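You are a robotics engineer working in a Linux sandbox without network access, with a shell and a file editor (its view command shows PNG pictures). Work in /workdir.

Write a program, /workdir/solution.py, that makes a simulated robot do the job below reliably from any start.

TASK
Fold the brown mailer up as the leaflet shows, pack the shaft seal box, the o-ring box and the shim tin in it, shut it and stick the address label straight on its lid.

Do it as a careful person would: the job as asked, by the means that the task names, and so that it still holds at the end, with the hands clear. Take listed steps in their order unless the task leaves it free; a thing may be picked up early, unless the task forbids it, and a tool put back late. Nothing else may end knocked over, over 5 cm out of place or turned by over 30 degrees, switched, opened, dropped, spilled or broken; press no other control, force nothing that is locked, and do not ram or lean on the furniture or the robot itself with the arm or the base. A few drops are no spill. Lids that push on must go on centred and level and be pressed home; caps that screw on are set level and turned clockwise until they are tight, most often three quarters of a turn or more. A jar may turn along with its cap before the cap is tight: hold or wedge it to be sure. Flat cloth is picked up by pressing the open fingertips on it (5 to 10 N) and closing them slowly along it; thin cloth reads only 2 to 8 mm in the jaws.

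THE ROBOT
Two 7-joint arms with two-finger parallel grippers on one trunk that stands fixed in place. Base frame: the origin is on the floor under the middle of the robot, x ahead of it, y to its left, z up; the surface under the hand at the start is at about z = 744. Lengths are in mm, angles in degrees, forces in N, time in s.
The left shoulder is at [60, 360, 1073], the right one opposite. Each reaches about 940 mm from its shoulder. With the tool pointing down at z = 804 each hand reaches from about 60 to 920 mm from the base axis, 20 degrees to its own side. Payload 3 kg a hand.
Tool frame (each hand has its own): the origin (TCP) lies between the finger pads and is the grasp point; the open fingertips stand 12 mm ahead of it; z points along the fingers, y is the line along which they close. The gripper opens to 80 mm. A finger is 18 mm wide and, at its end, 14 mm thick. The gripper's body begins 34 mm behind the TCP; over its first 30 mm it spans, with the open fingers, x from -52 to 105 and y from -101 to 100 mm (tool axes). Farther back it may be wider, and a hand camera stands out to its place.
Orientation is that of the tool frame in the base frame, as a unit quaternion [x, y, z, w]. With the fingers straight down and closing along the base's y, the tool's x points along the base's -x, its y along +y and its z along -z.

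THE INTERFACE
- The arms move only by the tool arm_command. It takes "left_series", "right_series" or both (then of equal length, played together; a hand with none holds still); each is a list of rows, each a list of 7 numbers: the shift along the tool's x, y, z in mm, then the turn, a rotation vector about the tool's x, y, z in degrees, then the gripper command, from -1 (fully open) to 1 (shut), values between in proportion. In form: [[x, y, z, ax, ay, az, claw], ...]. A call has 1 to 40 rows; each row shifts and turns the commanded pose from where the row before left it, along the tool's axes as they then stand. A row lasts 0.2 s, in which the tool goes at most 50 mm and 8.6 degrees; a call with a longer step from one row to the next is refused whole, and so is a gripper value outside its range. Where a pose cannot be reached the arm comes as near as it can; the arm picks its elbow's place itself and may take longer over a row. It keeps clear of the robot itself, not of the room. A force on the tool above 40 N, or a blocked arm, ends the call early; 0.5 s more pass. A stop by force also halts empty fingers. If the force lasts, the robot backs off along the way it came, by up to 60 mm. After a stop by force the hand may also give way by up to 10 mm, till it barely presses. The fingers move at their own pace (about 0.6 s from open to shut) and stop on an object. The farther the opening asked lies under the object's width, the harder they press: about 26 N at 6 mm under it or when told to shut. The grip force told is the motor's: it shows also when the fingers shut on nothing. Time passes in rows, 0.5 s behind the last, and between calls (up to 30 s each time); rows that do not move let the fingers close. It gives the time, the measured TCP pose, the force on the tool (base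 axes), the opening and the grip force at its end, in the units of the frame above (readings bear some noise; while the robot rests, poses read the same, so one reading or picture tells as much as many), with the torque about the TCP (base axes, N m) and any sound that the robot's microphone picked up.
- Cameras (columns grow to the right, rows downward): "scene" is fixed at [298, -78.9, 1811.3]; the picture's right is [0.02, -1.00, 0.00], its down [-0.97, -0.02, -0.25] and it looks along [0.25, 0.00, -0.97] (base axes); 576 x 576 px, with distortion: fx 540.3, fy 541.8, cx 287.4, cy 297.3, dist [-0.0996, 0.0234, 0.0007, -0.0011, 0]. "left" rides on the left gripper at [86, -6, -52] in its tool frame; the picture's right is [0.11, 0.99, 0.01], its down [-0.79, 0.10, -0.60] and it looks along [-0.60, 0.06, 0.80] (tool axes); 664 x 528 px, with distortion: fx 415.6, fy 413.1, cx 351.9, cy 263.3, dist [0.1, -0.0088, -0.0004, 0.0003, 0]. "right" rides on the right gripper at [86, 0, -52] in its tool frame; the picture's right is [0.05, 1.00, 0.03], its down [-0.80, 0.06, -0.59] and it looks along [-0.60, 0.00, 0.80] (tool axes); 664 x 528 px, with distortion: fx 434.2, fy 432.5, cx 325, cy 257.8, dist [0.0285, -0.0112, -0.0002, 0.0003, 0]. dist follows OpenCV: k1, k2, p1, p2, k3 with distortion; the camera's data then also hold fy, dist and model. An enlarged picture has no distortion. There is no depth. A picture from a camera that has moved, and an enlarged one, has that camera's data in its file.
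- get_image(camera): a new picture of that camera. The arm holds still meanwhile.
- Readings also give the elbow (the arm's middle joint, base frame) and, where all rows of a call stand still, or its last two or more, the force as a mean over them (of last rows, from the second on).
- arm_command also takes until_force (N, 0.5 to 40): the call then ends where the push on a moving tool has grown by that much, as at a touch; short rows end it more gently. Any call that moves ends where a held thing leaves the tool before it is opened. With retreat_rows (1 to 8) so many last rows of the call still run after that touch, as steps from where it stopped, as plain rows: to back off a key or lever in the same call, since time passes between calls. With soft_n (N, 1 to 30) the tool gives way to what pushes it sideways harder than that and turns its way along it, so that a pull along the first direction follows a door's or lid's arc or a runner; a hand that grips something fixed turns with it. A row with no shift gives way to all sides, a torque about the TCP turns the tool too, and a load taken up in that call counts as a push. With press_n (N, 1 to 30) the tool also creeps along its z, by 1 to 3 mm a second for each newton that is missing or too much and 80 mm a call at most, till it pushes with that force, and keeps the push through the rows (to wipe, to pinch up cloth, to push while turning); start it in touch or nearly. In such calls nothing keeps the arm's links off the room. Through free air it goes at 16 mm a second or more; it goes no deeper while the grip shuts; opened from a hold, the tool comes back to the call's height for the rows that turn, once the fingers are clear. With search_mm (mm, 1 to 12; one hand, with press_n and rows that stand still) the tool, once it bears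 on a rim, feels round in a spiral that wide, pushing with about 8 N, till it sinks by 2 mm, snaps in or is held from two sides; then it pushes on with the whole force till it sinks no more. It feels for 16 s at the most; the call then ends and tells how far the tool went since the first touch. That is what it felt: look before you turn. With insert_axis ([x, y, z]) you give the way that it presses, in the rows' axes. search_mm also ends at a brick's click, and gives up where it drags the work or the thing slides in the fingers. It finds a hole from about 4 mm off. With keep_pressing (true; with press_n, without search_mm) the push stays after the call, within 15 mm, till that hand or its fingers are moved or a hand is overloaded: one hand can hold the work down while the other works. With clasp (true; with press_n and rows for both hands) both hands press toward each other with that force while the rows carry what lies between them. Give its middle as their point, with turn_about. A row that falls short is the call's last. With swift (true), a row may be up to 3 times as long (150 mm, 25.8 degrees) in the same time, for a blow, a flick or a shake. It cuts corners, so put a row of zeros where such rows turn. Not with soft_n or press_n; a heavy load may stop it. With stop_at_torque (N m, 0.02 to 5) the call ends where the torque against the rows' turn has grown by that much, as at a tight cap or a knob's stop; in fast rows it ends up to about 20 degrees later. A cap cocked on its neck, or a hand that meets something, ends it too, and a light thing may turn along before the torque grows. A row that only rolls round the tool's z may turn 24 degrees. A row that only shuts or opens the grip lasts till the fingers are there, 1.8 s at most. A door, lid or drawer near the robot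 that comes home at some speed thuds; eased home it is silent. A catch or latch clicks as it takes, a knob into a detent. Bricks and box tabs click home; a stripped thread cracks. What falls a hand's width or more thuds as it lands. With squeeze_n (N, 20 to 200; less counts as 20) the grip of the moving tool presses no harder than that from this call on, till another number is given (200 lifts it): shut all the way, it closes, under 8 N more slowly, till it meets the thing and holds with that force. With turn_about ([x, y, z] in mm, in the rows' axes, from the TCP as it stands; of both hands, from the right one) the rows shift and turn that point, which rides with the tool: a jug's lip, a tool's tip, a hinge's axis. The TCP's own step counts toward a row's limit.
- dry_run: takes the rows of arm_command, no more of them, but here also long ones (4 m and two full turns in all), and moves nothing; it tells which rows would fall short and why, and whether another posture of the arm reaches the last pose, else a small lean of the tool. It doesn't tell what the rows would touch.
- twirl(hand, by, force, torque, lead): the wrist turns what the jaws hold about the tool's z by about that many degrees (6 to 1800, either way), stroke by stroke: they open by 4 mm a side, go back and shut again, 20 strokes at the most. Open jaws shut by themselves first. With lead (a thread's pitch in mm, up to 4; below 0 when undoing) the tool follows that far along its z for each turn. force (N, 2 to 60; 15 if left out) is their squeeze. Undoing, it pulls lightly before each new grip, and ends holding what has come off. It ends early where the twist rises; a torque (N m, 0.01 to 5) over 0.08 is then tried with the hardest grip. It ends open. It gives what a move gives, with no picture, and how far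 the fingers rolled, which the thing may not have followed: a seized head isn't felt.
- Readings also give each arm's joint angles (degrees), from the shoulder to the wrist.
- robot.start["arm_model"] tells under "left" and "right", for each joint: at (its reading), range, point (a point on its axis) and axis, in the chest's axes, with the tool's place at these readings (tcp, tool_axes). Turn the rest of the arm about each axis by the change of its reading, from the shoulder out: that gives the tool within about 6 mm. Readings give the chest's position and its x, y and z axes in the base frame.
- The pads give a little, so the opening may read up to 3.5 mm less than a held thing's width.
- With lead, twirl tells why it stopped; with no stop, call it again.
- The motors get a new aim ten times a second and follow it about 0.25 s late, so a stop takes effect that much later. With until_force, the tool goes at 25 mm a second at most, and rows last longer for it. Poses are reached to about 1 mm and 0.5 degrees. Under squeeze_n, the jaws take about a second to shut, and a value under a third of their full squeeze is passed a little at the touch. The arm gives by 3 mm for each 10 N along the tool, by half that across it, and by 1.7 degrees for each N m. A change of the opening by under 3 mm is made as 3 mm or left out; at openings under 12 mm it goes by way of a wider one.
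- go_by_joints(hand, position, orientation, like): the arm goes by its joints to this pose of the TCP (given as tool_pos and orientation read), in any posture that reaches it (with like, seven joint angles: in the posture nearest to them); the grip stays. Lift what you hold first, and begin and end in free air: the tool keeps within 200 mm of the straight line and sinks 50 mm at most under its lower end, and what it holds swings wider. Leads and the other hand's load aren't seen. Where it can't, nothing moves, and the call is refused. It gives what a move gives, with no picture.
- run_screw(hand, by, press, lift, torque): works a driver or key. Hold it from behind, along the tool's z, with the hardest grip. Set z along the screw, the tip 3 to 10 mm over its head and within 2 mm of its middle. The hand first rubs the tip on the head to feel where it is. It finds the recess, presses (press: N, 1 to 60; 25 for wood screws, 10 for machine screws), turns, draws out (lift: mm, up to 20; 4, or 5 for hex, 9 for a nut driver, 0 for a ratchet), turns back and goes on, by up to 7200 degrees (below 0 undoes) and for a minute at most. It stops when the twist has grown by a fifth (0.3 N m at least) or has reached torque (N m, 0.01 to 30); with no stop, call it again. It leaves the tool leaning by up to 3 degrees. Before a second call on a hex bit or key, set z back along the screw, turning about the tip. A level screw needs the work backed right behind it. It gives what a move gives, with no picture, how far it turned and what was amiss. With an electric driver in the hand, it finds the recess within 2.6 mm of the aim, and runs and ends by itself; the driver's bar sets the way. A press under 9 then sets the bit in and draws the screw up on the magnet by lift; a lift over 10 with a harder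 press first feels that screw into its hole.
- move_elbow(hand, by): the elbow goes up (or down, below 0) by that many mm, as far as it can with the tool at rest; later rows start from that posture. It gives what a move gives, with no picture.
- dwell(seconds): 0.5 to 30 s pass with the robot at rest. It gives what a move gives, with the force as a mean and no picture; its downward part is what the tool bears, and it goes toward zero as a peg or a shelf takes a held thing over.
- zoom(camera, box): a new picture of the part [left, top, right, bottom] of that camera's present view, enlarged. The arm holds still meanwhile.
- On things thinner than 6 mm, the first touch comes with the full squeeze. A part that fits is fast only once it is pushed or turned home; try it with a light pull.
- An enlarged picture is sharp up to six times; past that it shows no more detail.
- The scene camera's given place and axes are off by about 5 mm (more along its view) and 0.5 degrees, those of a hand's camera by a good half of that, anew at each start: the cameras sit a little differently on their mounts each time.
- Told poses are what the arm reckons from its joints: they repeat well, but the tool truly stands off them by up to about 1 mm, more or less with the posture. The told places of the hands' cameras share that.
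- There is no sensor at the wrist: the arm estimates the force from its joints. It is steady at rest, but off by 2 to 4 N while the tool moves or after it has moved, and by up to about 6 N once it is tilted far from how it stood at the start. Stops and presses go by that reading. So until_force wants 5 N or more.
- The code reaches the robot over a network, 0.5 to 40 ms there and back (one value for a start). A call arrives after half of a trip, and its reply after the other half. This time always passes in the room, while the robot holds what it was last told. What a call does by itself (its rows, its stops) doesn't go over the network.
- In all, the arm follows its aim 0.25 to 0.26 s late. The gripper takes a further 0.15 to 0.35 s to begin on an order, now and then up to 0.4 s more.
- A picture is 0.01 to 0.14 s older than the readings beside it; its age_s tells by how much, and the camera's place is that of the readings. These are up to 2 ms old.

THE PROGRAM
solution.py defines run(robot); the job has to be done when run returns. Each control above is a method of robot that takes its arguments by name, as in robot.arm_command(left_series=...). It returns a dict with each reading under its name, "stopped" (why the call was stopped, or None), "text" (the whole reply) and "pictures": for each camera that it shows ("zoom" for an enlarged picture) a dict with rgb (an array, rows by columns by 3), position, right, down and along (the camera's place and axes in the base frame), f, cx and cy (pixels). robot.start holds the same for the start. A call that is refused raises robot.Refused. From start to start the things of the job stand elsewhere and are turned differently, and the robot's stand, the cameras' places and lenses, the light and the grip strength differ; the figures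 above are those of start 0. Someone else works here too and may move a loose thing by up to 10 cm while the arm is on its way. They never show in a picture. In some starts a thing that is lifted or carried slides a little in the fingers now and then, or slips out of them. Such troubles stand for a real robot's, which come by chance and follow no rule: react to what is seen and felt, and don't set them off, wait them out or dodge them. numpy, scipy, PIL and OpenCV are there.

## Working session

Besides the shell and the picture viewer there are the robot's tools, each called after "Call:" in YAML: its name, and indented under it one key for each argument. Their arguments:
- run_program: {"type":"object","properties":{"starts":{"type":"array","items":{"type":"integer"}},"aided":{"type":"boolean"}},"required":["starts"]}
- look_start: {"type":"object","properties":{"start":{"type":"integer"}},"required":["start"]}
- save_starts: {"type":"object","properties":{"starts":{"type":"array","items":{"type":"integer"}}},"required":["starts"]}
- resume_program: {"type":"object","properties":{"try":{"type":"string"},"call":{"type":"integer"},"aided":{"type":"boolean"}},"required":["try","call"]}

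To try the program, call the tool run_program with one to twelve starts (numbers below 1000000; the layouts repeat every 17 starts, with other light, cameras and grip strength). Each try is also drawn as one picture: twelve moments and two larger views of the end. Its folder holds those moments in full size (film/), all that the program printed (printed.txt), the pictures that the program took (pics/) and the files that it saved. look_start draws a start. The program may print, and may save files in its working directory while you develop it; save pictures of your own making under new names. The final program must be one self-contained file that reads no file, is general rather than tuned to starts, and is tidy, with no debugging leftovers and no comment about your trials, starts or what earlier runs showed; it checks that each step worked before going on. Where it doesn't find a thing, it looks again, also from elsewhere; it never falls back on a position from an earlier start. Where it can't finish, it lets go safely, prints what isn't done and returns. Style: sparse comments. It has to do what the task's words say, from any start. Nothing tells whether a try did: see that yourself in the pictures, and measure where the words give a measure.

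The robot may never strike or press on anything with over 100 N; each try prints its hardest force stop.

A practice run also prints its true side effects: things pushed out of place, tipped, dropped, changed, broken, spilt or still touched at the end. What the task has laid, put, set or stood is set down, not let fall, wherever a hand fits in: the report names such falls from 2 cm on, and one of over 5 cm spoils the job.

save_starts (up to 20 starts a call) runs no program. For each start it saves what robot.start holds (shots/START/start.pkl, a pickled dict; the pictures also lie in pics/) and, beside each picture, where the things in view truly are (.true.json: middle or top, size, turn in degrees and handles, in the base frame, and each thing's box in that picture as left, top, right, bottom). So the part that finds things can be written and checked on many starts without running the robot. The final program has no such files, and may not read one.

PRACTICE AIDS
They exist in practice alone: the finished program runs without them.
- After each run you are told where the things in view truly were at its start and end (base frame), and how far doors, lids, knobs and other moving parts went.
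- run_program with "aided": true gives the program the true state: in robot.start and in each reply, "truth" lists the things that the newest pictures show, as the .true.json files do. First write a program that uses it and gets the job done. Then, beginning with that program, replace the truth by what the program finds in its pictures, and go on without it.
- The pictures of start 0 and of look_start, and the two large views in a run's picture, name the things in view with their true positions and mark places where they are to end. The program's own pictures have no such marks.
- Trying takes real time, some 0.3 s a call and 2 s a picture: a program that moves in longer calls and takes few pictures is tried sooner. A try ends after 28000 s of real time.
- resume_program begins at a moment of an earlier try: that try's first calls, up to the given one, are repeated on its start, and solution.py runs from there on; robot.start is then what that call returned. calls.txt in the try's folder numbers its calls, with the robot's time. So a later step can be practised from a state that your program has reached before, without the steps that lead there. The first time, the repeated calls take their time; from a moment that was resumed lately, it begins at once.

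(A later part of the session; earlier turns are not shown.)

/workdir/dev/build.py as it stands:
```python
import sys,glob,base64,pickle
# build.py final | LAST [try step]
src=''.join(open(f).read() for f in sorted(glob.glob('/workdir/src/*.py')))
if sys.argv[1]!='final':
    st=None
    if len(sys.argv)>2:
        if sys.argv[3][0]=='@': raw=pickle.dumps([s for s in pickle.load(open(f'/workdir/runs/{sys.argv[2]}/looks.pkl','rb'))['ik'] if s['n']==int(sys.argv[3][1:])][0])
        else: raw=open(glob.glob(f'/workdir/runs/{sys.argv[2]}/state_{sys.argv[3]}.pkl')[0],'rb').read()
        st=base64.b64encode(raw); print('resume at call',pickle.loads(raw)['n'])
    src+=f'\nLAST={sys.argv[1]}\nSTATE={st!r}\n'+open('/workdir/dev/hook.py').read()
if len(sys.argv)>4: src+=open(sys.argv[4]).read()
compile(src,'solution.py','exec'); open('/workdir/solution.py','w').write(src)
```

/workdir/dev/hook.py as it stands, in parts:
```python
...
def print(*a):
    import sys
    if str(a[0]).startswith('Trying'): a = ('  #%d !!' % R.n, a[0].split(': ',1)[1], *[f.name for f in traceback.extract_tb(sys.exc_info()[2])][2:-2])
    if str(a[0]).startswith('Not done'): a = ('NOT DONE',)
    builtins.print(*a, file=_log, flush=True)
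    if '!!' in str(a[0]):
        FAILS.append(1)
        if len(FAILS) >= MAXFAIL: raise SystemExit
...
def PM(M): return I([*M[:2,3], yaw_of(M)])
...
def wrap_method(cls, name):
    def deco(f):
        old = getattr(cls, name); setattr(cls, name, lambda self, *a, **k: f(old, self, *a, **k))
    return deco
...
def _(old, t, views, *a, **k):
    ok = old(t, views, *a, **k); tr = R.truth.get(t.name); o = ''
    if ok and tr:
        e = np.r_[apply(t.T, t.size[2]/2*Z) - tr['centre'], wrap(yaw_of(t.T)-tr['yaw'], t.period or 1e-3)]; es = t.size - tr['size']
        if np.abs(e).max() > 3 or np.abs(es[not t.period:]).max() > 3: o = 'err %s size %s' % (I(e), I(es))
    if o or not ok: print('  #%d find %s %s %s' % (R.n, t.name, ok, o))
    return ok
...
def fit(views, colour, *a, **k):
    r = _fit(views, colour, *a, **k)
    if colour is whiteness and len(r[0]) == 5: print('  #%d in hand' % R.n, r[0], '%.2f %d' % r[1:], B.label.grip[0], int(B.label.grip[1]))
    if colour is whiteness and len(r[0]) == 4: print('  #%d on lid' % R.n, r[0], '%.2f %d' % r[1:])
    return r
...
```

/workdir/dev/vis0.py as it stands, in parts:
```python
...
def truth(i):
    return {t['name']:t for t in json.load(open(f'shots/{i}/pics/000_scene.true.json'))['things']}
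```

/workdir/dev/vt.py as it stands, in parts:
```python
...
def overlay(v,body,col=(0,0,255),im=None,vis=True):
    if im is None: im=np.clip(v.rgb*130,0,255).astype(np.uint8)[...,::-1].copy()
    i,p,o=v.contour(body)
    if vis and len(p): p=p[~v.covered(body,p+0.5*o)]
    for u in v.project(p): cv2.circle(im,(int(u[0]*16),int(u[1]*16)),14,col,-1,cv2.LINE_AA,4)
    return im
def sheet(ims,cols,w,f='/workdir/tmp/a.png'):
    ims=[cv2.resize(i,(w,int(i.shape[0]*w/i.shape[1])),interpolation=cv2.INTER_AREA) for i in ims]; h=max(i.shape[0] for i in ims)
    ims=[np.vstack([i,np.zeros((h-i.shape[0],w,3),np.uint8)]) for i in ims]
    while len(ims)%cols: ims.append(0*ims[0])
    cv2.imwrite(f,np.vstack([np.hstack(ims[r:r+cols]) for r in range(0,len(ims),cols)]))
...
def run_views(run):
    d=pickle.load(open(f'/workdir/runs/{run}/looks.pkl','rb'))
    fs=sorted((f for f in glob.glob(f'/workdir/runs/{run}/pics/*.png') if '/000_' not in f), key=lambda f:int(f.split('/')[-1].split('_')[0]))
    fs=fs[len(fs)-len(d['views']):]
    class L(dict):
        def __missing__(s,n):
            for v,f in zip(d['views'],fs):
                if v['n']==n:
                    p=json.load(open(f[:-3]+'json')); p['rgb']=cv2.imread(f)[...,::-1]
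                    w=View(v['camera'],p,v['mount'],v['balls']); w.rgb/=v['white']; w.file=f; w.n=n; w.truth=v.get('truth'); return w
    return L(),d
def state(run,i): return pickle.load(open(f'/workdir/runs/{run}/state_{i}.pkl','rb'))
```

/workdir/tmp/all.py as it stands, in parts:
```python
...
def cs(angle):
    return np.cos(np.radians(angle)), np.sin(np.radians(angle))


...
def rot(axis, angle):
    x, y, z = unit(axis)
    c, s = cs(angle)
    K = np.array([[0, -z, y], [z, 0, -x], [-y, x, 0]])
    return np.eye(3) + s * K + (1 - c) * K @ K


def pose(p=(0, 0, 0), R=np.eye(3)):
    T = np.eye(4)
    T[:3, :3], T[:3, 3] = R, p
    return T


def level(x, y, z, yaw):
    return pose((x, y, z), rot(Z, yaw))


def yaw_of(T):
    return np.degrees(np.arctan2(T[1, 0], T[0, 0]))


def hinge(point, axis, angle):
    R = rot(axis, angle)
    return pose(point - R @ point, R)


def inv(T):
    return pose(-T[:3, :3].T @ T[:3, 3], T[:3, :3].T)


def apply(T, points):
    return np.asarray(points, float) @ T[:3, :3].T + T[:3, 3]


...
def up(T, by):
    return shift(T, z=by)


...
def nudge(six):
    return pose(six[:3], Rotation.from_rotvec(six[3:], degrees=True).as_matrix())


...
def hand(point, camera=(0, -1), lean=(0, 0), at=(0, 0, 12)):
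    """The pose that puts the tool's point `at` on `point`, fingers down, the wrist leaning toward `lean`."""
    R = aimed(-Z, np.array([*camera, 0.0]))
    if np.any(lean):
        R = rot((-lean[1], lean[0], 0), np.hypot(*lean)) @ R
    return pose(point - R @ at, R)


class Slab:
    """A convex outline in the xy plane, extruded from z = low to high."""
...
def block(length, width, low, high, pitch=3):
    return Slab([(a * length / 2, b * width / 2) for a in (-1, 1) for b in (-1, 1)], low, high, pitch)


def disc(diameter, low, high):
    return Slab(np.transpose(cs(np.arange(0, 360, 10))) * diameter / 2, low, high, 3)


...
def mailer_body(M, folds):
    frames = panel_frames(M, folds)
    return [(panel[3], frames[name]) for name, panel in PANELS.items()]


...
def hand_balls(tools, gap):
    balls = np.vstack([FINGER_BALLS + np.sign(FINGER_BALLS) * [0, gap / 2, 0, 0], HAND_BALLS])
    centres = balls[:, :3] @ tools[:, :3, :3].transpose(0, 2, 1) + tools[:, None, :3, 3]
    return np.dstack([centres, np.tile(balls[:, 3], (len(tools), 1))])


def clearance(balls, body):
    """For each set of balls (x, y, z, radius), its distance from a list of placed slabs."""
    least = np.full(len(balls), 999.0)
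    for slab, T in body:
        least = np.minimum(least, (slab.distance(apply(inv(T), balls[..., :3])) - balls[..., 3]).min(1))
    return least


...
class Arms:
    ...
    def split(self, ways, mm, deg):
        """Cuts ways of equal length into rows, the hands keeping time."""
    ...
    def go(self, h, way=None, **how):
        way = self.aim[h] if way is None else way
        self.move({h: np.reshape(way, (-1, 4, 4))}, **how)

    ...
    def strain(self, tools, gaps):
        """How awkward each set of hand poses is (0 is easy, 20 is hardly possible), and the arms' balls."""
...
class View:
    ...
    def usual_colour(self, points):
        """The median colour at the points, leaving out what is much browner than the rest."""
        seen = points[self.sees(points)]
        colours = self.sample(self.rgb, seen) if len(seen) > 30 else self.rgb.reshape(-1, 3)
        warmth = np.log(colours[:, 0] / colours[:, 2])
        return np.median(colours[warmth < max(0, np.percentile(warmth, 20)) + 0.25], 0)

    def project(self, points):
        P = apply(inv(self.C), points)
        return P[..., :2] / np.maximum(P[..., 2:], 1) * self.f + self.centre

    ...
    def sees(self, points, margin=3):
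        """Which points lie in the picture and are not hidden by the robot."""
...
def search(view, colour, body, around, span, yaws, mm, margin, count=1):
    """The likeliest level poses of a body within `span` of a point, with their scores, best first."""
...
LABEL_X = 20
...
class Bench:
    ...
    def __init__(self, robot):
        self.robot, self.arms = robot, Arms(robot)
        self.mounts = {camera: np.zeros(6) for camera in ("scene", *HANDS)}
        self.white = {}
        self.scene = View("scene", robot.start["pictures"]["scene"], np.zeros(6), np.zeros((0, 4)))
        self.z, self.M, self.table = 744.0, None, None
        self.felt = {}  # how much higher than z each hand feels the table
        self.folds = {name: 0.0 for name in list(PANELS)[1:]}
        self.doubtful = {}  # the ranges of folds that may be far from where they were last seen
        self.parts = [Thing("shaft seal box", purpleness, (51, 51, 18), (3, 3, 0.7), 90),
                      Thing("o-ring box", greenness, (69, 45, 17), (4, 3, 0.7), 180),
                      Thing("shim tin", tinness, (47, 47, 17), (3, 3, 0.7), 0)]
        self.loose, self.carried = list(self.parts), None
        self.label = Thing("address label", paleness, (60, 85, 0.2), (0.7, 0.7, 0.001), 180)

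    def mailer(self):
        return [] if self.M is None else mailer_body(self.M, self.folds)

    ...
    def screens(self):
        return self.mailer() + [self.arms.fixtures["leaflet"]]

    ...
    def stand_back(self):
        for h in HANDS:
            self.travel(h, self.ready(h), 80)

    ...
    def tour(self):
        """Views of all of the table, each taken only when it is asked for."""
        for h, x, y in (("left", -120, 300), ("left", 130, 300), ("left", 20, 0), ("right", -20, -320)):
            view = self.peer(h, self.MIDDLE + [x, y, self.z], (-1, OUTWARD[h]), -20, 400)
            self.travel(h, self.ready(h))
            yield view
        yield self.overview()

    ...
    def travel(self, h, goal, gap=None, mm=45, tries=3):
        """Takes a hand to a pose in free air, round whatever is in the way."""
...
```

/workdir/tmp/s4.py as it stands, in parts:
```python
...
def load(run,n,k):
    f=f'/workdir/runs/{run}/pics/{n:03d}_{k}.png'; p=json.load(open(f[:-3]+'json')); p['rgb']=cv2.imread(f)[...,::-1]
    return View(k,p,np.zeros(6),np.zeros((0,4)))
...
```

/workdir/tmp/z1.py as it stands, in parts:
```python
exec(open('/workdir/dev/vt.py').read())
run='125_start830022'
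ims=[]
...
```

```bash
cd /workdir && cat runs/128_start830023/log.txt
```

```text
[2] #118 t170 
-60 0 tilt 17 True [-0.37, -0.1, 0.02] 41.6 2.9
-60 -2 tilt 17 True [-0.13, -0.07, 0.04] 42.3 2.9
-60 6 tilt 17 True [-0.21, 0.06, 0.01] 41.6 2.9
-35 0 tilt 17 True [-0.18, 0.25, 0.04] 41.7 2.9
-60 0 tilt 17 True [-0.24, 0.06, 0.22] 42.0 2.9
-60 -2 tilt 17 True [-0.24, -0.15, -0.04] 42.1 2.9
-60 6 tilt 17 True [-0.43, 0.0, -0.06] 42.1 2.9
-35 0 tilt 17 True [-0.29, 0.12, 0.01] 42.3 2.9
-60 0 tilt 17 True [-0.31, -0.24, 0.05] 42.2 2.9
-60 -2 tilt 18 True [-0.06, 0.01, 0.23] 41.7 2.9
-60 6 tilt 10 True [-0.31, -0.02, -0.08] 42.3 2.9
-35 0 tilt 17 True [-0.25, 0.13, 0.14] 41.4 2.9
-60 0 tilt 18 True [-0.33, 0.19, 0.0] 42.4 2.9
-60 -2 tilt 17 True [-0.18, 0.22, 0.19] 42.4 2.9
-60 6 tilt 17 True [-0.27, 0.07, -0.06] 42.1 2.9
-35 0 tilt 17 True [-0.26, 0.02, 0.11] 42.3 2.9
[3] #257 t335 
end #257 t335 cpu 3 real 322
```

```bash
cd /workdir && cp -r src tmp/src_125 && dev/ed <<'EOF'
@@@
class Thing:
    """A part or the label: its size and, once it is found, the pose of the middle of its underside."""

    def __init__(self, name, colour, size, spread, period):
        self.name, self.colour, self.spread, self.period = name, colour, spread, period
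        self.size = self.usual = np.array(size, float)
        self.T = self.grip = None

    def outline(self, size, T):
        length, width, height = size
        if self.period:
            return [(block(length, width, 0, height), T)]
        return [(disc(0.87 * width, -0.2, 0), up(T, height))]

    def body(self):
        length, width, height = self.size
        return [(block(length, width, 0, height, 20) if self.period else disc(width, 0, height), self.T)]

    def find(self, views, around, span, behind=(), lift=0.3, least=0.5):
        """Looks for it within `span` of a point of the surface that it lies on; the first view leads.

        Tells the share of its outline that is seen, or 0 if that is nowhere above `least`.
        """
        top = self.size[2] * Z
        yaws = np.arange(0, self.period or 1, 10)
        best = 0
        for score, guess in search(views[0], self.colour, self.outline(self.size, pose(-top)), around + top,
                                   span, yaws, 2, 8 if self.period else 4, 5):
            x, share, count = fit(views, self.colour, lambda x: self.outline(x[4:], level(*x[:4])),
                                  np.r_[guess[:3] - top, guess[3], self.usual], np.r_[9, 9, lift, 15, self.spread],
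                                  (8, 5, 3, 2), behind)
            if score > 0.1 and count > 25 and share > max(best, least) and (np.abs(x[4:] - self.usual) < 10).all():
                best, self.T, self.size = share, level(*x[:4]), x[4:]
            if best > 0.75:
                break
        return best
===
def cuboid(size, T):
    return [(block(size[0], size[1], 0, size[2]), T)]


def tin_top(size, T):
    return [(disc(0.87 * size[1], -0.2, 0), up(T, size[2]))]


def tin_upturned(size, T):
    return [(disc(size[1], 0, size[2]), T)]


def tin_on_rim(size, T):
    return [(disc(size[2], -size[1] / 2, size[1] / 2), T @ pose(size[2] / 2 * Z, rot(X, 90)))]


# How a thing looks when it lies on one of its faces; it looks the same after a turn by `period`.
Guise = namedtuple("Guise", "colour outline size spread period")


class Thing:
    """A part or the label: its guises and, once it is found, its size and the pose of the middle of its underside."""

    def __init__(self, name, *guises):
        self.name, self.guises, self.guise = name, guises, guises[0]
        self.T = self.size = self.grip = None

    def body(self):
        length, width, height = self.size
        return [(block(length, width, 0, height, 20) if self.guise.period else disc(width, 0, height), self.T)]

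    def find(self, views, around, span, behind=(), lift=0.3, least=0.5, tumbled=False):
        """Looks for it within `span` of a point of the surface that it lies on; the first view leads.

        Tells the share of its outline that is seen, or 0 if that is nowhere above `least`.
        """
        best = 0
        for guise in [self.guise] + [other for other in self.guises if tumbled and other is not self.guise]:
            colour, outline, size, spread, period = guise
            top = size[2] * Z
            for score, guess in search(views[0], colour, outline(size, pose(-top)), around + top, span,
                                       np.arange(0, period or 1, 10), 2, 8 if period else 4, 5):
                x, share, count = fit(views, colour, lambda x: outline(x[4:], level(*x[:4])),
                                      np.r_[guess[:3] - top, guess[3], size], np.r_[9, 9, lift, 15, spread],
                                      (8, 5, 3, 2), behind)
                if score > 0.1 and count > 25 and share > max(best, least) and (np.abs(x[4:] - size) < 10).all():
                    best, self.guise, self.T, self.size = share, guise, level(*x[:4]), x[4:]
                if best > 0.75:
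                    return best
        return best
@@@
        self.parts = [Thing("shaft seal box", purpleness, (51, 51, 18), (3, 3, 0.7), 90),
                      Thing("o-ring box", greenness, (69, 45, 17), (4, 3, 0.7), 180),
                      Thing("shim tin", tinness, (47, 47, 17), (3, 3, 0.7), 0)]
===
        self.parts = [Thing("shaft seal box", Guise(purpleness, cuboid, (51, 51, 18), (3, 3, 0.7), 90),
                            Guise(purpleness, cuboid, (51, 18, 51), (3, 1, 2), 180)),
                      Thing("o-ring box", Guise(greenness, cuboid, (69, 45, 17), (4, 3, 0.7), 180),
                            Guise(greenness, cuboid, (69, 17, 45), (4, 1, 2), 180)),
                      Thing("shim tin", Guise(tinness, tin_top, (47, 47, 17), (3, 3, 0.7), 0),
                            Guise(steeliness, tin_upturned, (47, 47, 17), (3, 3, 0.7), 0),
                            Guise(steeliness, tin_on_rim, (47, 17, 47), (3, 1, 2), 180))]
@@@
        self.label = Thing("address label", paleness, (60, 85, 0.2), (0.7, 0.7, 0.001), 180)
===
        self.label = Thing("address label", Guise(paleness, cuboid, (60, 85, 0.2), (0.7, 0.7, 0.001), 180))
@@@
        turns = {180: (0, 180), 90: (0, 90, 180, 270), 0: range(0, 360, 20)}[part.period]
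===
        turns = {180: (0, 180), 90: (0, 90, 180, 270), 0: range(0, 360, 20)}[part.guise.period]
@@@
        tools = np.array([part.T @ hand((part.size[2] - 8) * Z, cs(turn), np.multiply(lean, cs(turn)))
===
        tools = np.array([part.T @ hand(min(part.size[2] - 8, 19) * Z, cs(turn), np.multiply(lean, cs(turn)))
@@@
            width = part.size[0 if part.period and turn % 180 else 1]
===
            width = part.size[0 if turn % 180 == 90 else 1]
@@@
        return bench.label.outline(bench.label.size, root @ pose(R=rot(X, x[4])) @ level(*x[:4]) @ pose(28.5 * Y))
===
        return cuboid(bench.label.size, root @ pose(R=rot(X, x[4])) @ level(*x[:4]) @ pose(28.5 * Y))
@@@
        return label.outline(label.size, bench.M @ hinge(59 * Y + 63 * Z, X, -x[3]) @ level(x[0], x[1], 64.5, x[2]))
===
        return cuboid(label.size, bench.M @ hinge(59 * Y + 63 * Z, X, -x[3]) @ level(x[0], x[1], 64.5, x[2]))
@@@
    top, label.colour = apply(bench.M, (LABEL_X, 0, 64.5)), whiteness
===
    top, label.guise = apply(bench.M, (LABEL_X, 0, 64.5)), label.guise._replace(colour=whiteness)
@@@
import re
from contextlib
===
import re
from collections import namedtuple
from contextlib
@@@
class View:
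===
def steeliness(rgb):
    """High on the tin's bare metal, which is a little bluer than the table."""
    return np.interp(np.log(rgb[..., 2] / rgb[..., 0]), (0.01, 0.15, 0.45, 0.6), (0, 1, 1, 0)).astype(np.float32)


class View:
EOF
sed -i 's/t\.period/t.guise.period/g' dev/hook.py; grep -n "\.period\|\.colour\|\.usual\|\.outline" src/*.py dev/hook.py
cat > tmp/z2.py <<'EOF'
exec(open('/workdir/dev/vt.py').read())
run='125_start830022'
ims=[]
def tin(): return Thing("shim tin", Guise(tinness, tin_top, (47, 47, 17), (3, 3, 0.7), 0),
                            Guise(steeliness, tin_upturned, (47, 47, 17), (3, 3, 0.7), 0),
                            Guise(steeliness, tin_on_rim, (47, 17, 47), (3, 1, 2), 180))
z=float(sys.argv[1])
for f in sorted(glob.glob(f'/workdir/runs/{run}/pics/*.png'),key=lambda f:int(f.split('/')[-1].split('_')[0])):
    n=int(f.split('/')[-1].split('_')[0])
    if not 594<n<660: continue
    p=json.load(open(f[:-3]+'json')); p['rgb']=cv2.imread(f)[...,::-1]
    v=View('x',p,np.zeros(6),np.zeros((0,4)))
    P=np.array([[583,359,765.]]); u=v.project(P)[0]; r=int(70*v.f[0]/np.linalg.norm(P[0]-v.C[:3,3]))
    if not v.sees(P)[0]: continue
    v.rgb/=v.usual_colour(np.array([(x,y,z) for x in range(440,740,12) for y in range(-250,600,12)]))
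    t=tin(); t0=time.time(); s=t.find([v],np.array([580,50,z]),(420,650),tumbled=True)
    print(n,v.camera,'%.2f'%s,t.guise.outline.__name__,t.T is not None and (t.T[:3,3],yaw_of(t.T),t.size),'%.1f'%(time.time()-t0))
    im=cv2.cvtColor((steeliness(v.rgb)*255).astype(np.uint8),cv2.COLOR_GRAY2BGR)
    if s: overlay(v,t.guise.outline(t.size,t.T),im=im)
    im=cv2.getRectSubPix(im,(2*r,2*r),tuple(u))
    im=cv2.resize(im,(280,280),interpolation=cv2.INTER_CUBIC); cv2.putText(im,f.split('/')[-1],(2,14),0,0.5,(0,255,255))
    ims.append(im)
sheet(ims,5,280)
EOF
python3 - <<'EOF'
import json,glob
print(glob.glob('/workdir/runs/125_start830022/*'))
EOF
OMP_NUM_THREADS=1 python3 tmp/z2.py 742
```

```text
src/e_bench.py:34:        return [(block(length, width, 0, height, 20) if self.guise.period else disc(width, 0, height), self.T)]
src/e_bench.py:113:        colour = view.usual_colour(bare[~view.covered(self.mailer(), bare, True)])
src/e_bench.py:376:        turns = {180: (0, 180), 90: (0, 90, 180, 270), 0: range(0, 360, 20)}[part.guise.period]
dev/hook.py:84:        e = np.r_[apply(t.T, t.size[2]/2*Z) - tr['centre'], wrap(yaw_of(t.T)-tr['yaw'], t.guise.period or 1e-3)]; es = t.size - tr['size']
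dev/hook.py:85:        if np.abs(e).max() > 3 or np.abs(es[not t.guise.period:]).max() > 3: o = 'err %s size %s' % (I(e), I(es))
['/workdir/runs/125_start830022/film', '/workdir/runs/125_start830022/calls.txt', '/workdir/runs/125_start830022/solution.py', '/workdir/runs/125_start830022/printed.txt', '/workdir/runs/125_start830022/pics', '/workdir/runs/125_start830022/film.png']
596 x 0.67 tin_on_rim (array([578.2, 353.8, 742. ]), np.float64(108.32398063468747), array([47. , 16.8, 46.5])) 0.9
600 x 0.91 tin_on_rim (array([574.5, 367.7, 742. ]), np.float64(113.76094260257513), array([47. , 16.3, 44.3])) 0.6
602 x 0.72 tin_on_rim (array([578.7, 353.6, 742. ]), np.float64(107.95999778291149), array([47. , 16.8, 46.4])) 0.8
607 x 0.57 tin_on_rim (array([450.6,  57.8, 742. ]), np.float64(109.35752452868849), array([47. , 16.9, 46.9])) 0.8
611 x 0.52 tin_on_rim (array([703.4,  59.6, 742. ]), np.float64(107.5829168472498), array([47. , 16.9, 46.9])) 0.9
627 x 0.90 tin_on_rim (array([617.3,  58.5, 742. ]), np.float64(2.92667625342228), array([47. , 17.4, 46.9])) 0.7
635 x 0.54 tin_on_rim (array([452.7,  57.3, 742. ]), np.float64(109.95104703553515), array([47. , 16.9, 47.1])) 0.8
641 x 0.00 tin_top False 0.9
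657 x 0.81 tin_on_rim (array([617.4,  58.9, 742. ]), np.float64(2.0675943782651784), array([47. , 17.2, 46.9])) 0.6
```

View /workdir/tmp/a.png

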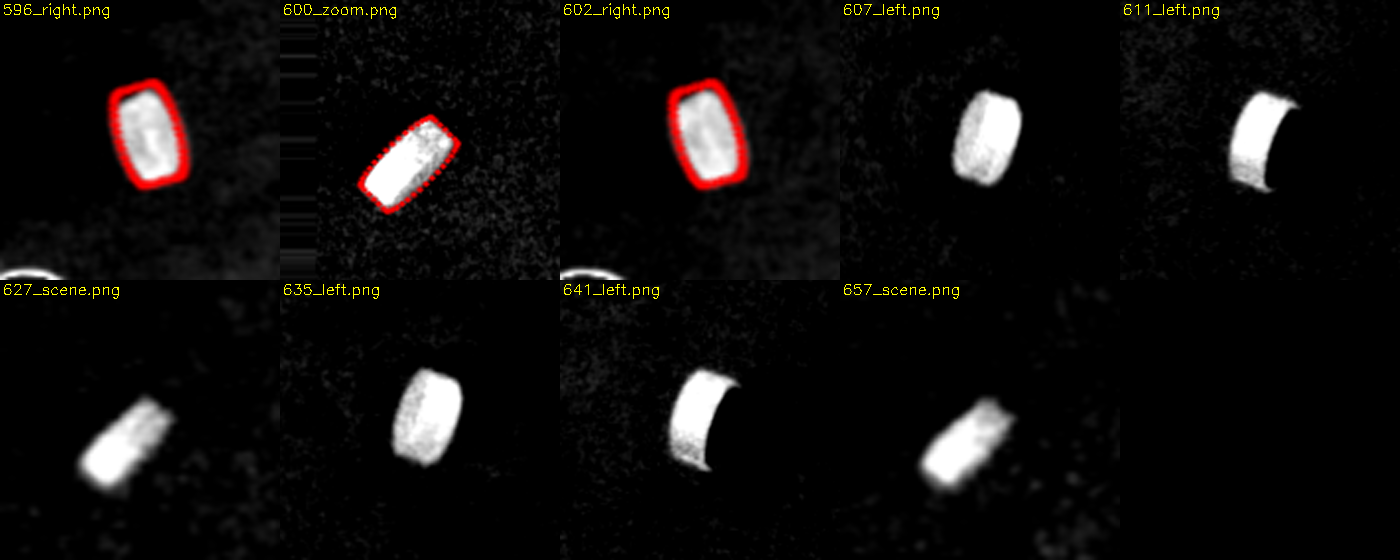

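```bash
cd /workdir && dev/ed <<'EOF'
@@@
    return np.interp(np.log(rgb[..., 2] / rgb[..., 0]), (0.01, 0.15, 0.45, 0.6), (0, 1, 1, 0)).astype(np.float32)
===
    red, green, blue = np.log(rgb).transpose(2, 0, 1)
    grey = 2 - np.maximum(np.abs(red + blue - 2 * green) / 0.1, (blue - red) / 0.3)
    return np.clip(np.min([(blue - red) / 0.14, grey, (green + 1.2) / 0.3], 0), 0, 1)
EOF
OMP_NUM_THREADS=1 python3 tmp/z2.py 742
```

```text
596 x 0.70 tin_on_rim (array([578.2, 356. , 742. ]), np.float64(108.61002782450625), array([47. , 16.8, 46. ])) 0.9
600 x 0.89 tin_on_rim (array([574.4, 367.7, 742. ]), np.float64(114.64179086381915), array([47. , 16.2, 44.3])) 0.6
602 x 0.76 tin_on_rim (array([578.7, 355. , 742. ]), np.float64(108.27841895868029), array([47. , 16.8, 46.1])) 0.7
607 x 0.54 tin_on_rim (array([450.6,  58.6, 742. ]), np.float64(108.81475854757943), array([47. , 16.9, 47.2])) 0.8
611 x 0.52 tin_on_rim (array([703.2,  60. , 742. ]), np.float64(107.20400512201502), array([47. , 16.9, 46.9])) 0.8
627 x 0.59 tin_on_rim (array([575.2, 364.7, 742. ]), np.float64(106.95396677888142), array([47. , 16.7, 46.9])) 0.8
635 x 0.52 tin_on_rim (array([452.6,  57. , 742. ]), np.float64(110.11493017032109), array([47. , 16.9, 47.1])) 0.8
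641 x 0.00 tin_top False 0.9
657 x 0.61 tin_on_rim (array([575.2, 363.8, 742. ]), np.float64(105.99831571714918), array([47. , 16.7, 47. ])) 0.8
```

View /workdir/tmp/a.png

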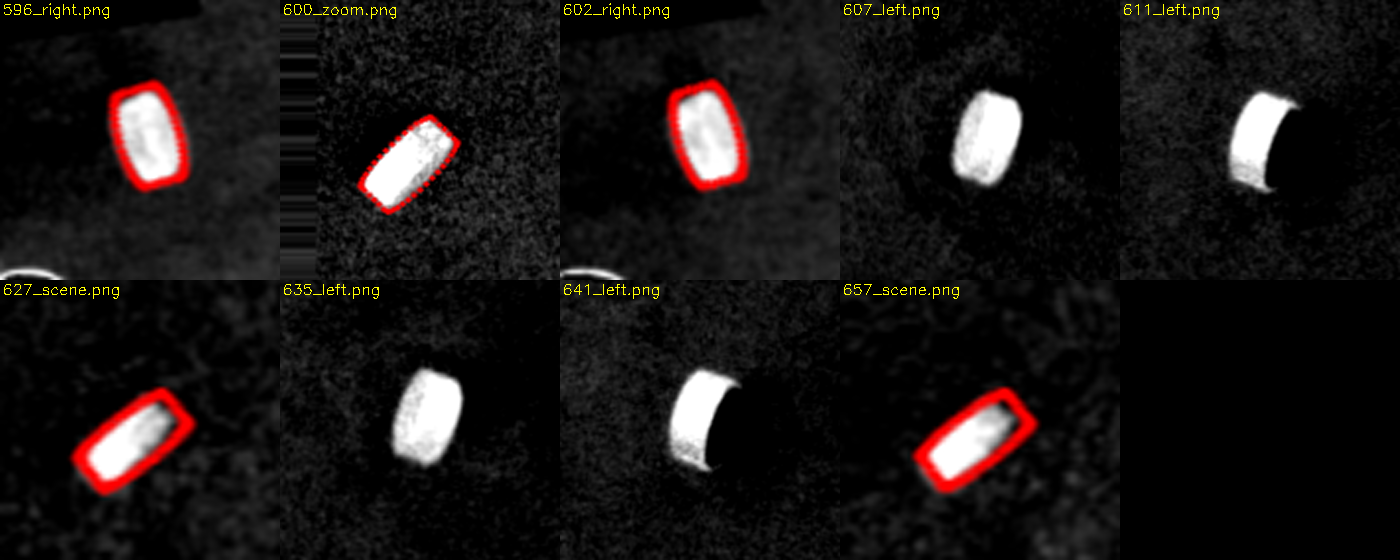

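```bash
cd /workdir && dev/ed <<'EOF'
@@@
# How a thing looks when it lies on one of its faces; it looks the same after a turn by `period`.
Guise = namedtuple("Guise", "colour outline size spread period")
===
class Guise(namedtuple("Guise", "colour outline size spread period")):
    """How a thing looks when it lies on one of its faces; it looks the same after a turn by `period`."""

    def sightings(self, views, around, span, behind, lift):
        """Each likely place: the share of the outline that is seen there, the pose and the size."""
        top = self.size[2] * Z

        def likeliest(point, span, count):
            return search(views[0], self.colour, self.outline(self.size, pose(-top)), point, span,
                          np.arange(0, self.period or 1, 10), 2, 8 if self.period else 4, count)

        for score, guess in likeliest(around + top, span, 5):
            if self.size[2] > self.size[1]:  # a tall outline changes with the place
                (score, guess), = likeliest(guess[:3], (60, 60), 1)
            x, share, count = fit(views, self.colour, lambda x: self.outline(x[4:], level(*x[:4])),
                                  np.r_[guess[:3] - top, guess[3], self.size], np.r_[9, 9, lift, 15, self.spread],
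                                  (8, 5, 3, 2), behind)
            if score > 0.1 and count > 25 and (np.abs(x[4:] - self.size) < 10).all():
                yield share, level(*x[:4]), x[4:]
@@@
            colour, outline, size, spread, period = guise
            top = size[2] * Z
            for score, guess in search(views[0], colour, outline(size, pose(-top)), around + top, span,
                                       np.arange(0, period or 1, 10), 2, 8 if period else 4, 5):
                x, share, count = fit(views, colour, lambda x: outline(x[4:], level(*x[:4])),
                                      np.r_[guess[:3] - top, guess[3], size], np.r_[9, 9, lift, 15, spread],
                                      (8, 5, 3, 2), behind)
                if score > 0.1 and count > 25 and share > max(best, least) and (np.abs(x[4:] - size) < 10).all():
                    best, self.guise, self.T, self.size = share, guise, level(*x[:4]), x[4:]
===
            for share, T, size in guise.sightings(views, around, span, behind, lift):
                if share > max(best, least):
                    best, self.guise, self.T, self.size = share, guise, T, size
@@@
        """Looks for a thing in these views and then in new ones, until it is clearly seen."""
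        middle, best = self.MIDDLE + (self.z + height) * Z, 0.5
        for view in itertools.chain(views, self.tour()):
            best = max(best, thing.find([view], middle, self.SPAN, self.screens(), least=best))
            if best > 0.75:
                break
===
        """Looks for a thing in these views, then in new ones, then on its other faces, until it is clearly seen."""
        middle, best = self.MIDDLE + (self.z + height) * Z, 0.5
        for tumbled, views in zip((False, True), itertools.tee(itertools.chain(views, self.tour()))):
            for view in views:
                best = max(best, thing.find([view], middle, self.SPAN, self.screens(), least=best, tumbled=tumbled))
                if best > 0.75:
                    return
@@@
            if part.find([self.view(h)], was, (170, 170), self.screens()):
===
            if part.find([self.view(h)], was, (170, 170), self.screens(), tumbled=True):
@@@
    slots = {seal: (-27, 56.5 - seal.size[:2].mean() / 2, 4), rings: (31, -5, 0),
             tin: (-27, 55.5 - seal.size[:2].mean() - tin.size[1] / 2, 4)}
===
    length = np.sort(seal.size)[1:].mean()
    slots = {seal: (-27, 56.5 - length / 2, 4), rings: (31, -5, 0),
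             tin: (-27, 55.5 - length - tin.size[1:].max() / 2, 4)}
@@@
    """Tries a step until it works, or the same thing has gone wrong three times."""
    troubles = []
    while len(troubles) < 9 and all(troubles.count(trouble) < 3 for trouble in troubles):
===
    """Tries a step until it works, or the same thing has gone wrong four times."""
    troubles = []
    while len(troubles) < 12 and all(troubles.count(trouble) < 4 for trouble in troubles):
EOF
OMP_NUM_THREADS=1 python3 tmp/z2.py 742; ls -d runs/*/looks.pkl | awk -F/ '{split($2,a,"_"); if (a[1]+0>=100) printf "%s ", $2}'
```

```text
596 x 0.83 tin_on_rim (array([578.2, 359.4, 742. ]), np.float64(109.02176088018147), array([47. , 16.8, 45.4])) 0.9
600 x 0.89 tin_on_rim (array([574.4, 367.8, 742. ]), np.float64(114.66048138944664), array([47. , 16.2, 44.3])) 0.7
602 x 0.87 tin_on_rim (array([578.7, 358.8, 742. ]), np.float64(108.96503170172625), array([47. , 16.8, 45.4])) 0.8
607 x 0.93 tin_on_rim (array([584.9, 361.8, 742. ]), np.float64(119.62456305747313), array([47. , 16.5, 43.8])) 0.8
611 x 0.70 tin_on_rim (array([585., 360., 742.]), np.float64(115.25983930252679), array([47. , 16.8, 44.7])) 1.0
627 x 0.80 tin_on_rim (array([ 646.7, -269.5,  742. ]), np.float64(167.4554800969383), array([47. , 16.8, 46.9])) 0.8
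635 x 0.89 tin_on_rim (array([584.6, 362.1, 742. ]), np.float64(119.52587198987803), array([47. , 16.4, 43.7])) 0.8
641 x 0.54 tin_on_rim (array([584.7, 359.8, 742. ]), np.float64(118.63438939093615), array([47. , 16.7, 44.7])) 1.0
657 x 0.67 tin_on_rim (array([ 646.7, -269.7,  742. ]), np.float64(166.26584652308804), array([47. , 16.9, 46.8])) 0.9
101_start137 101_start140 101_start148 101_start153 101_start156 101_start157 101_start160 101_start161 101_start163 101_start164 101_start166 101_start168 102_start168 102_start171 102_start172 102_start173 102_start175 102_start176 102_start177 102_start178 102_start185 102_start190 102_start193 102_start195 107_start510003 110_start4049 110_start510001 110_start510003 110_start510005 110_start510009 110_start510020 119_start829991 119_start829994 119_start829995 119_start829996 119_start829997 119_start829999 119_start830000 119_start830001 119_start830002 119_start830003 121_start830012 122_start1000 122_start1015 122_start1024 122_start1038 122_start1039 122_start1055 122_start1058 122_start1080 122_start1092 122_start700004 122_start700007 122_start830012 123_start1000 123_start1002 123_start1015 123_start1039 123_start1040 123_start1055 123_start1080 123_start830012 124_start1015 124_start1038 124_start1040 124_start1055 126_start830023 127_start830023 128_start830023 
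```

```bash
cd /workdir && cat > tmp/z3.py <<'EOF'
exec(open('/workdir/dev/vt.py').read())
G={'shaft seal box':[Guise(purpleness, cuboid, (51, 51, 18), (3, 3, 0.7), 90),Guise(purpleness, cuboid, (51, 18, 51), (3, 1, 2), 180)],
'o-ring box':[Guise(greenness, cuboid, (69, 45, 17), (4, 3, 0.7), 180),Guise(greenness, cuboid, (69, 17, 45), (4, 1, 2), 180)],
'shim tin':[Guise(tinness, tin_top, (47, 47, 17), (3, 3, 0.7), 0),Guise(steeliness, tin_upturned, (47, 47, 17), (3, 3, 0.7), 0),Guise(steeliness, tin_on_rim, (47, 17, 47), (3, 1, 2), 180)]}
for run in sys.argv[1:]:
    V,d=run_views(run); S=state(run,1)
    fix={k:(Slab(c[:, :2], c[:,2].min(), c[:,2].max(), 50), T) for k,(c,T) in S['fix'].items()}
    scr=mailer_body(S['M'],{})+list(fix.values())
    out=[]
    for v in d['views']:
        if v['n']>=S['n'] or v['n']<5: continue
        w=V[v['n']]
        if w.camera=='scene' and 'zoom' in w.file: continue
        w.rgb*=v['white']/S['white'][w.camera]; w.C=w.told@nudge(S['mounts'][w.camera])
        for (name,gs),(T0,_) in zip(G.items(),S['things']):
            for k,g in enumerate(gs):
                if not k: continue
                for share,T,size in g.sightings([w],np.array([580,50,S['z']]),(420,650),scr,0.3):
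                    e=np.linalg.norm(T[:3,3]-T0[:3,3])
                    if share>0.5 and e>60: out.append('%d%s %s%d %.2f (%.0f,%.0f) d%.0f'%(v['n'],w.camera[0],name[:4],k,share,*T[:2,3],apply(inv(S['table']),T[:3,3])[0]))
    print(run,'; '.join(out),flush=True)
EOF
(OMP_NUM_THREADS=1 timeout 560 python3 tmp/z3.py 119_start829991 119_start829994 119_start829995 119_start829996 119_start829997 119_start829999 119_start830000 119_start830001 119_start830002 119_start830003 126_start830023 > tmp/o1.txt 2>&1 &
OMP_NUM_THREADS=1 timeout 560 python3 tmp/z3.py 122_start1024 122_start1058 122_start1092 122_start700004 122_start700007 123_start1000 123_start1002 123_start1039 124_start1015 124_start1038 124_start1040 124_start1055 > tmp/o2.txt 2>&1; wait); cat tmp/o1.txt tmp/o2.txt
```

```text
119_start829991 
119_start829994 
119_start829995 
119_start829996 18l shim2 0.63 (157,-10) d-153; 49l shim1 0.52 (272,338) d-35; 49l shim2 0.52 (283,346) d-24
119_start829997 
119_start829999 
119_start830000 20l shim2 0.72 (745,-551) d558; 20l shim2 0.63 (756,-583) d577; 20l shim2 0.61 (767,-614) d595; 51l shim2 0.54 (357,401) d-49
119_start830001 
119_start830002 11s shim1 0.59 (201,112) d-229
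119_start830003 28r shim2 0.69 (311,-14) d-13
126_start830023 
122_start1024 
122_start1058 
122_start1092 
122_start700004 47l shim2 0.57 (376,388) d-39; 47l shim2 0.60 (342,397) d-74; 47l shim2 0.63 (376,388) d-38
122_start700007 14s shim2 0.74 (480,-395) d37; 14s shim2 0.74 (480,-395) d37; 14s shim2 0.70 (480,-393) d37
123_start1000 
123_start1002 46l shim2 0.54 (325,352) d-35
123_start1039 
124_start1015 
124_start1038 
124_start1040 47r shim2 0.52 (156,372) d-146
124_start1055 
```

```bash
cd /workdir && dev/ed <<'EOF'
@@@
        Tells the share of its outline that is seen, or 0 if that is nowhere above `least`.
        """
===
        Tells the share of its outline that is seen, or 0 if that is nowhere above `least`.
        If it may have `tumbled`, a clear sighting in another guise counts too.
        """
@@@
                if share > max(best, least):
                    best, self.guise, self.T, self.size = share, guise, T, size
                if best > 0.75:
===
                if share > max(best, least if guise is self.guise else CLEARLY):
                    best, self.guise, self.T, self.size = share, guise, T, size
                if best > CLEARLY:
@@@
                if best > 0.75:
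                    return
        require
===
                if best > CLEARLY:
                    return
        require
@@@
def cuboid(size, T):
===
CLEARLY = 0.75  # a share of an outline that leaves no doubt


def cuboid(size, T):
@@@
        return self.mailer() + [self.arms.fixtures["leaflet"]]
===
        return self.mailer() + [slab for name, slab in self.arms.fixtures.items() if name in ("leaflet", "feeder")]
EOF
ls runs/*/state_8.pkl | tail -22 | tr '\n' ' '
cat > tmp/tumble.py <<'EOF'

def true_of(part):
    R.get_image(camera='left'); R.get_image(camera='scene'); return R.truth[part.name]
def tumble(b, part, flip=False):
    a = b.arms; b.stand_back()
    for k in range(3):
        t = true_of(part)
        if t['tilt'] > 45: break
        c = np.array([*t['centre'][:2], b.z + 10.])
        turns = [t['yaw'] + d for d in ((90, 270) if 'ring' in part.name else (0, 90, 180, 270))]
        def H(turn, lean, z=0): return hand(c + z * Z, cs(turn), np.multiply(lean, cs(turn)), (0, 0, 6))
        turn = min(turns, key=lambda u: a.strain({'left': np.array([H(u, -35), H(u, 50, 40)])}, {'left': 80})[0].sum() + 3 * (20 - clearance(hand_balls(np.array([H(u, -35), H(u, 50, 40)]), 80), b.mailer())).clip(0).sum())
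        b.travel('left', H(turn, -35, 70), 80); a.go('left', H(turn, -35, 3), mm=12); a.go('left', gap=0, rest=6, squeeze_n=20)
        a.go('left', [H(turn, -35, 60), H(turn, 0, 70), H(turn, 48, 70), H(turn, 48, 44)], mm=15, deg=5)
        a.go('left', gap=80, rest=4, squeeze_n=200); a.go('left', H(turn, 30, 120))
    if flip:
        t = true_of(part); c = np.array([*t['centre'][:2], b.z + 40.]); d = np.r_[cs(turn), 0]
        b.travel('left', hand(c - 35 * d + 60 * Z, (-1, 1)), 0); a.go('left', [hand(c - 35 * d, (-1, 1)), hand(c + 12 * d, (-1, 1)), hand(c + 12 * d + 80 * Z, (-1, 1))], mm=8)
    b.stand_back(); t = true_of(part); print('  tumbled', part.name, t['centre'], t['yaw'], t['tilt'])
_persist3 = persist
def persist(b, name, *a):
    if name.startswith('pack'):
        part = a[1]
        if part.name in TUMBLE: tumble(b, part, TUMBLE[part.name])
    return _persist3(b, name, *a)
@wrap_method(Thing, 'find')
def _(old, t, views, *a, **k):
    ok = old(t, views, *a, **k)
    if ok: print('  #%d found %s guise %d %.2f' % (R.n, t.name, [g is t.guise for g in t.guises + (t.guise,)].index(True), ok), PM(t.T), t.size)
    return ok
MAXFAIL = 10
EOF
(cat tmp/tumble.py; echo "TUMBLE={'shaft seal box':False,'o-ring box':False,'shim tin':False}") > tmp/x.py; python3 dev/build.py 10 119_start830001 8 tmp/x.py
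```

```text
runs/122_start1000/state_8.pkl runs/122_start1015/state_8.pkl runs/122_start1024/state_8.pkl runs/122_start1038/state_8.pkl runs/122_start1039/state_8.pkl runs/122_start1058/state_8.pkl runs/122_start1080/state_8.pkl runs/122_start1092/state_8.pkl runs/122_start700004/state_8.pkl runs/122_start700007/state_8.pkl runs/122_start830012/state_8.pkl runs/123_start1000/state_8.pkl runs/123_start1002/state_8.pkl runs/123_start1039/state_8.pkl runs/123_start1040/state_8.pkl runs/123_start1055/state_8.pkl runs/123_start1080/state_8.pkl runs/123_start830012/state_8.pkl runs/124_start1015/state_8.pkl runs/124_start1038/state_8.pkl runs/124_start1040/state_8.pkl runs/124_start1055/state_8.pkl resume at call 443
```

Call:
resume_program:
  try: "119_start830001"
  call: 443
  aided: true

```text
start 830001: the program ran to its end; ended at 870 s after 128 calls; force stops 1, the hardest at 40 N; side effects: none; picture: runs/129_start830001/film.png
truly, at the start (base frame, mm): brown mailer middle [544.0, -34.0, 748.0], turned -107.0 degrees; shaft seal box middle [747.0, 170.0, 756.0], turned 139.0 degrees; brown mailer inside top [548.0, -35.0, 750.0], turned -107.0 degrees; o-ring box middle [519.0, 348.0, 756.0], turned 135.0 degrees; shim tin middle [700.0, 289.0, 756.0], turned 71.0 degrees; address label middle [570.0, -322.0, 822.0], turned -106.0 degrees; brown mailer right back ear middle [595.0, -171.0, 748.0], turned to 0.0 degrees (shut 90.0, open 0.0); brown mailer right lid wing middle [685.0, -188.0, 748.0], turned to 0.0 degrees (shut 90.0, open 0.0); brown mailer back wall middle [631.0, -61.0, 748.0], turned to -0.0 degrees (shut 90.0, open 0.0); label feeder middle [609.0, -333.0, 784.0], turned -106.0 degrees; brown mailer right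 outer wall middle [507.0, -153.0, 748.0], turned to -0.0 degrees (shut 90.0, open 0.0); brown mailer lid middle [716.0, -87.0, 748.0], turned to -0.0 degrees (shut 90.0, open 0.0); brown mailer right wall top middle [497.0, -186.0, 748.0], turned to 0.0 degrees (shut 90.0, open 0.0); brown mailer right inner wall middle [486.0, -219.0, 748.0], turned to 0.0 degrees (shut 90.0, open 0.0); brown mailer left inner wall middle [602.0, 152.0, 748.0], turned to 0.0 degrees (shut 90.0, open 0.0); brown mailer tuck flap middle [797.0, -113.0, 748.0], turned to -0.0 degrees (shut 90.0, open 0.0)
truly, at the end (base frame, mm): brown mailer middle [626.0, 191.0, 748.0], turned -90.0 degrees; shaft seal box middle [659.0, 219.0, 759.0], turned 0.0 degrees; brown mailer inside top [630.0, 191.0, 750.0], turned -90.0 degrees; o-ring box middle [623.0, 161.0, 759.0], turned -180.0 degrees; shim tin middle [611.0, 219.0, 759.0], turned -68.0 degrees; brown mailer lid middle [741.0, 191.0, 827.0], turned to -73.3 degrees (shut 90.0, open 0.0); brown mailer left lid wing middle [736.0, 274.0, 850.0], turned to 87.5 degrees (shut 90.0, open 0.0); brown mailer right lid wing middle [735.0, 108.0, 850.0], turned to 89.0 degrees (shut 90.0, open 0.0); brown mailer left wall top middle [627.0, 281.0, 812.0], turned to 80.3 degrees (shut 90.0, open 0.0); brown mailer right wall top middle [626.0, 101.0, 812.0], turned to 87.1 degrees (shut 90.0, open 0.0); brown mailer back wall middle [686.0, 191.0, 780.0], turned to 89.4 degrees (shut 90.0, open 0.0); brown mailer tuck flap middle [794.0, 190.0, 871.0], turned to 78.2 degrees (shut 90.0, open 0.0); brown mailer front wall middle [567.0, 191.0, 780.0], turned to 90.1 degrees (shut 90.0, open 0.0); brown mailer left inner wall middle [627.0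, 277.0, 781.0], turned to 98.9 degrees (shut 90.0, open 0.0); brown mailer right inner wall middle [626.0, 105.0, 781.0], turned to 92.2 degrees (shut 90.0, open 0.0); brown mailer left back ear middle [660.0, 281.0, 779.0], turned to 89.5 degrees (shut 90.0, open 0.0)
truly, parts that move: brown mailer right back ear turns from 90 (shut) to 0 (open) degrees: 0 at the start, -39.3 to 148.8 on the way, 89.5 at the end; brown mailer right lid wing turns from 90 (shut) to 0 (open) degrees: 0 at the start, 0 to 151.9 on the way, 89 at the end; brown mailer back wall turns from 90 (shut) to 0 (open) degrees: -0 at the start, -0 to 151 on the way, 89.4 at the end; brown mailer right outer wall turns from 90 (shut) to 0 (open) degrees: -0 at the start, -0.3 to 90.4 on the way, 89.6 at the end; brown mailer lid turns from 90 (shut) to 0 (open) degrees: -0 at the start, -117.1 to 17.4 on the way, -73.3 at the end; brown mailer right wall top turns from 90 (shut) to 0 (open) degrees: 0 at the start, 0 to 97.4 on the way, 87.1 at the end; brown mailer right inner wall turns from 90 (shut) to 0 (open) degrees: 0 at the start, 0 to 110.2 on the way, 92.2 at the end; brown mailer left inner wall turns from 90 (shut) to 0 (open) degrees: 0 at the start, 0 to 110.1 on the way, 98.9 at the end
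```

```bash
cd /workdir && cat runs/129_*/log.txt
```

```text
  tumbled shaft seal box [746.0, 557.0, 804.0] 133.0 83
[8] #463 t751 
  #466 find shaft seal box 1.0 err (-23,20,-48,17) size (-0,-1,-0)
  #466 found shaft seal box guise 0 1.00 (723,577,60) [48.5 47.9 17.9]
  #468 find shaft seal box 1.0 err (-24,20,-48,17) size (-1,-1,-0)
  #468 found shaft seal box guise 0 1.00 (722,577,60) [48.3 47.6 17.9]
  #484 found shaft seal box guise 0 1.00 (657,219,1) [48.  49.3 17.9]
  #484 look 0.99 moved(-0,3,-0)
  tumbled o-ring box [547.0, 565.0, 756.0] 135.0 180
[9] #505 t799 
  #508 found o-ring box guise 0 1.00 (547,565,134) [72.9 46.1 17.2]
  #510 found o-ring box guise 0 1.00 (546,566,135) [72.2 46.9 17.2]
  #525 found o-ring box guise 0 1.00 (621,162,1) [73.1 46.6 17.1]
  tumbled shim tin [642.0, 584.0, 756.0] -108.0 180
[10] #547 t846 
  #550 found shim tin guise 1 1.00 (640,584,1) [47.  46.5 17.1]
  #552 found shim tin guise 1 0.83 (640,584,-0) [47.  46.9 17. ]
  #568 found shim tin guise 1 1.00 (609,218,-1) [47.  45.6 17. ]
[11] #571 t870 
end #571 t870 cpu 7 real 427
```

```bash
cd /workdir && python3 - <<'EOF'
s=open('tmp/tumble.py').read()
s=s.replace("b.travel('left', H(turn, -35, 70), 80); a.go('left', H(turn, -35, 3), mm=12)","b.travel('left', H(turn, -44, 70), 80); a.go('left', H(turn, -44, 2), mm=12)")
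s=s.replace("[H(turn, -35, 60), H(turn, 0, 70), H(turn, 48, 70), H(turn, 48, 44)]","[H(turn, -44, 60), H(turn, 0, 70), H(turn, 38, 60), H(turn, 38, 20)]")
s=s.replace("a.go('left', gap=80, rest=4, squeeze_n=200); a.go('left', H(turn, 30, 120))","a.go('left', gap=80, rest=4, squeeze_n=200); a.go('left', [H(turn, 38, 60), H(turn, 0, 120)])")
s=s.replace("H(u, -35), H(u, 50, 40)","H(u, -44), H(u, 38, 20)")
open('tmp/tumble.py','w').write(s)
EOF
(cat tmp/tumble.py; echo "TUMBLE={'shaft seal box':False,'o-ring box':False,'shim tin':False}") > tmp/x.py; python3 dev/build.py 10 119_start830001 8 tmp/x.py
```

```text
resume at call 443
```

Call:
resume_program:
  try: "119_start830001"
  call: 443
  aided: true

```text
start 830001: the simulator could not run this start; take another
```

```bash
cd /workdir && cat runs/130_*/log.txt
```

```text
cat: 'runs/130_*/log.txt': No such file or directory
```

```bash
cd /workdir; ls runs | tail -3; df -h /workdir /tmp | cat; python3 dev/build.py 10 124_start1038 8 tmp/x.py
```

```text
127_start830023
128_start830023
129_start830001
Filesystem      Size  Used Avail Use% Mounted on
/dev/vda        252G   17G   65G  21% /
/dev/vda        252G   17G   65G  21% /
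resume at call 493
```

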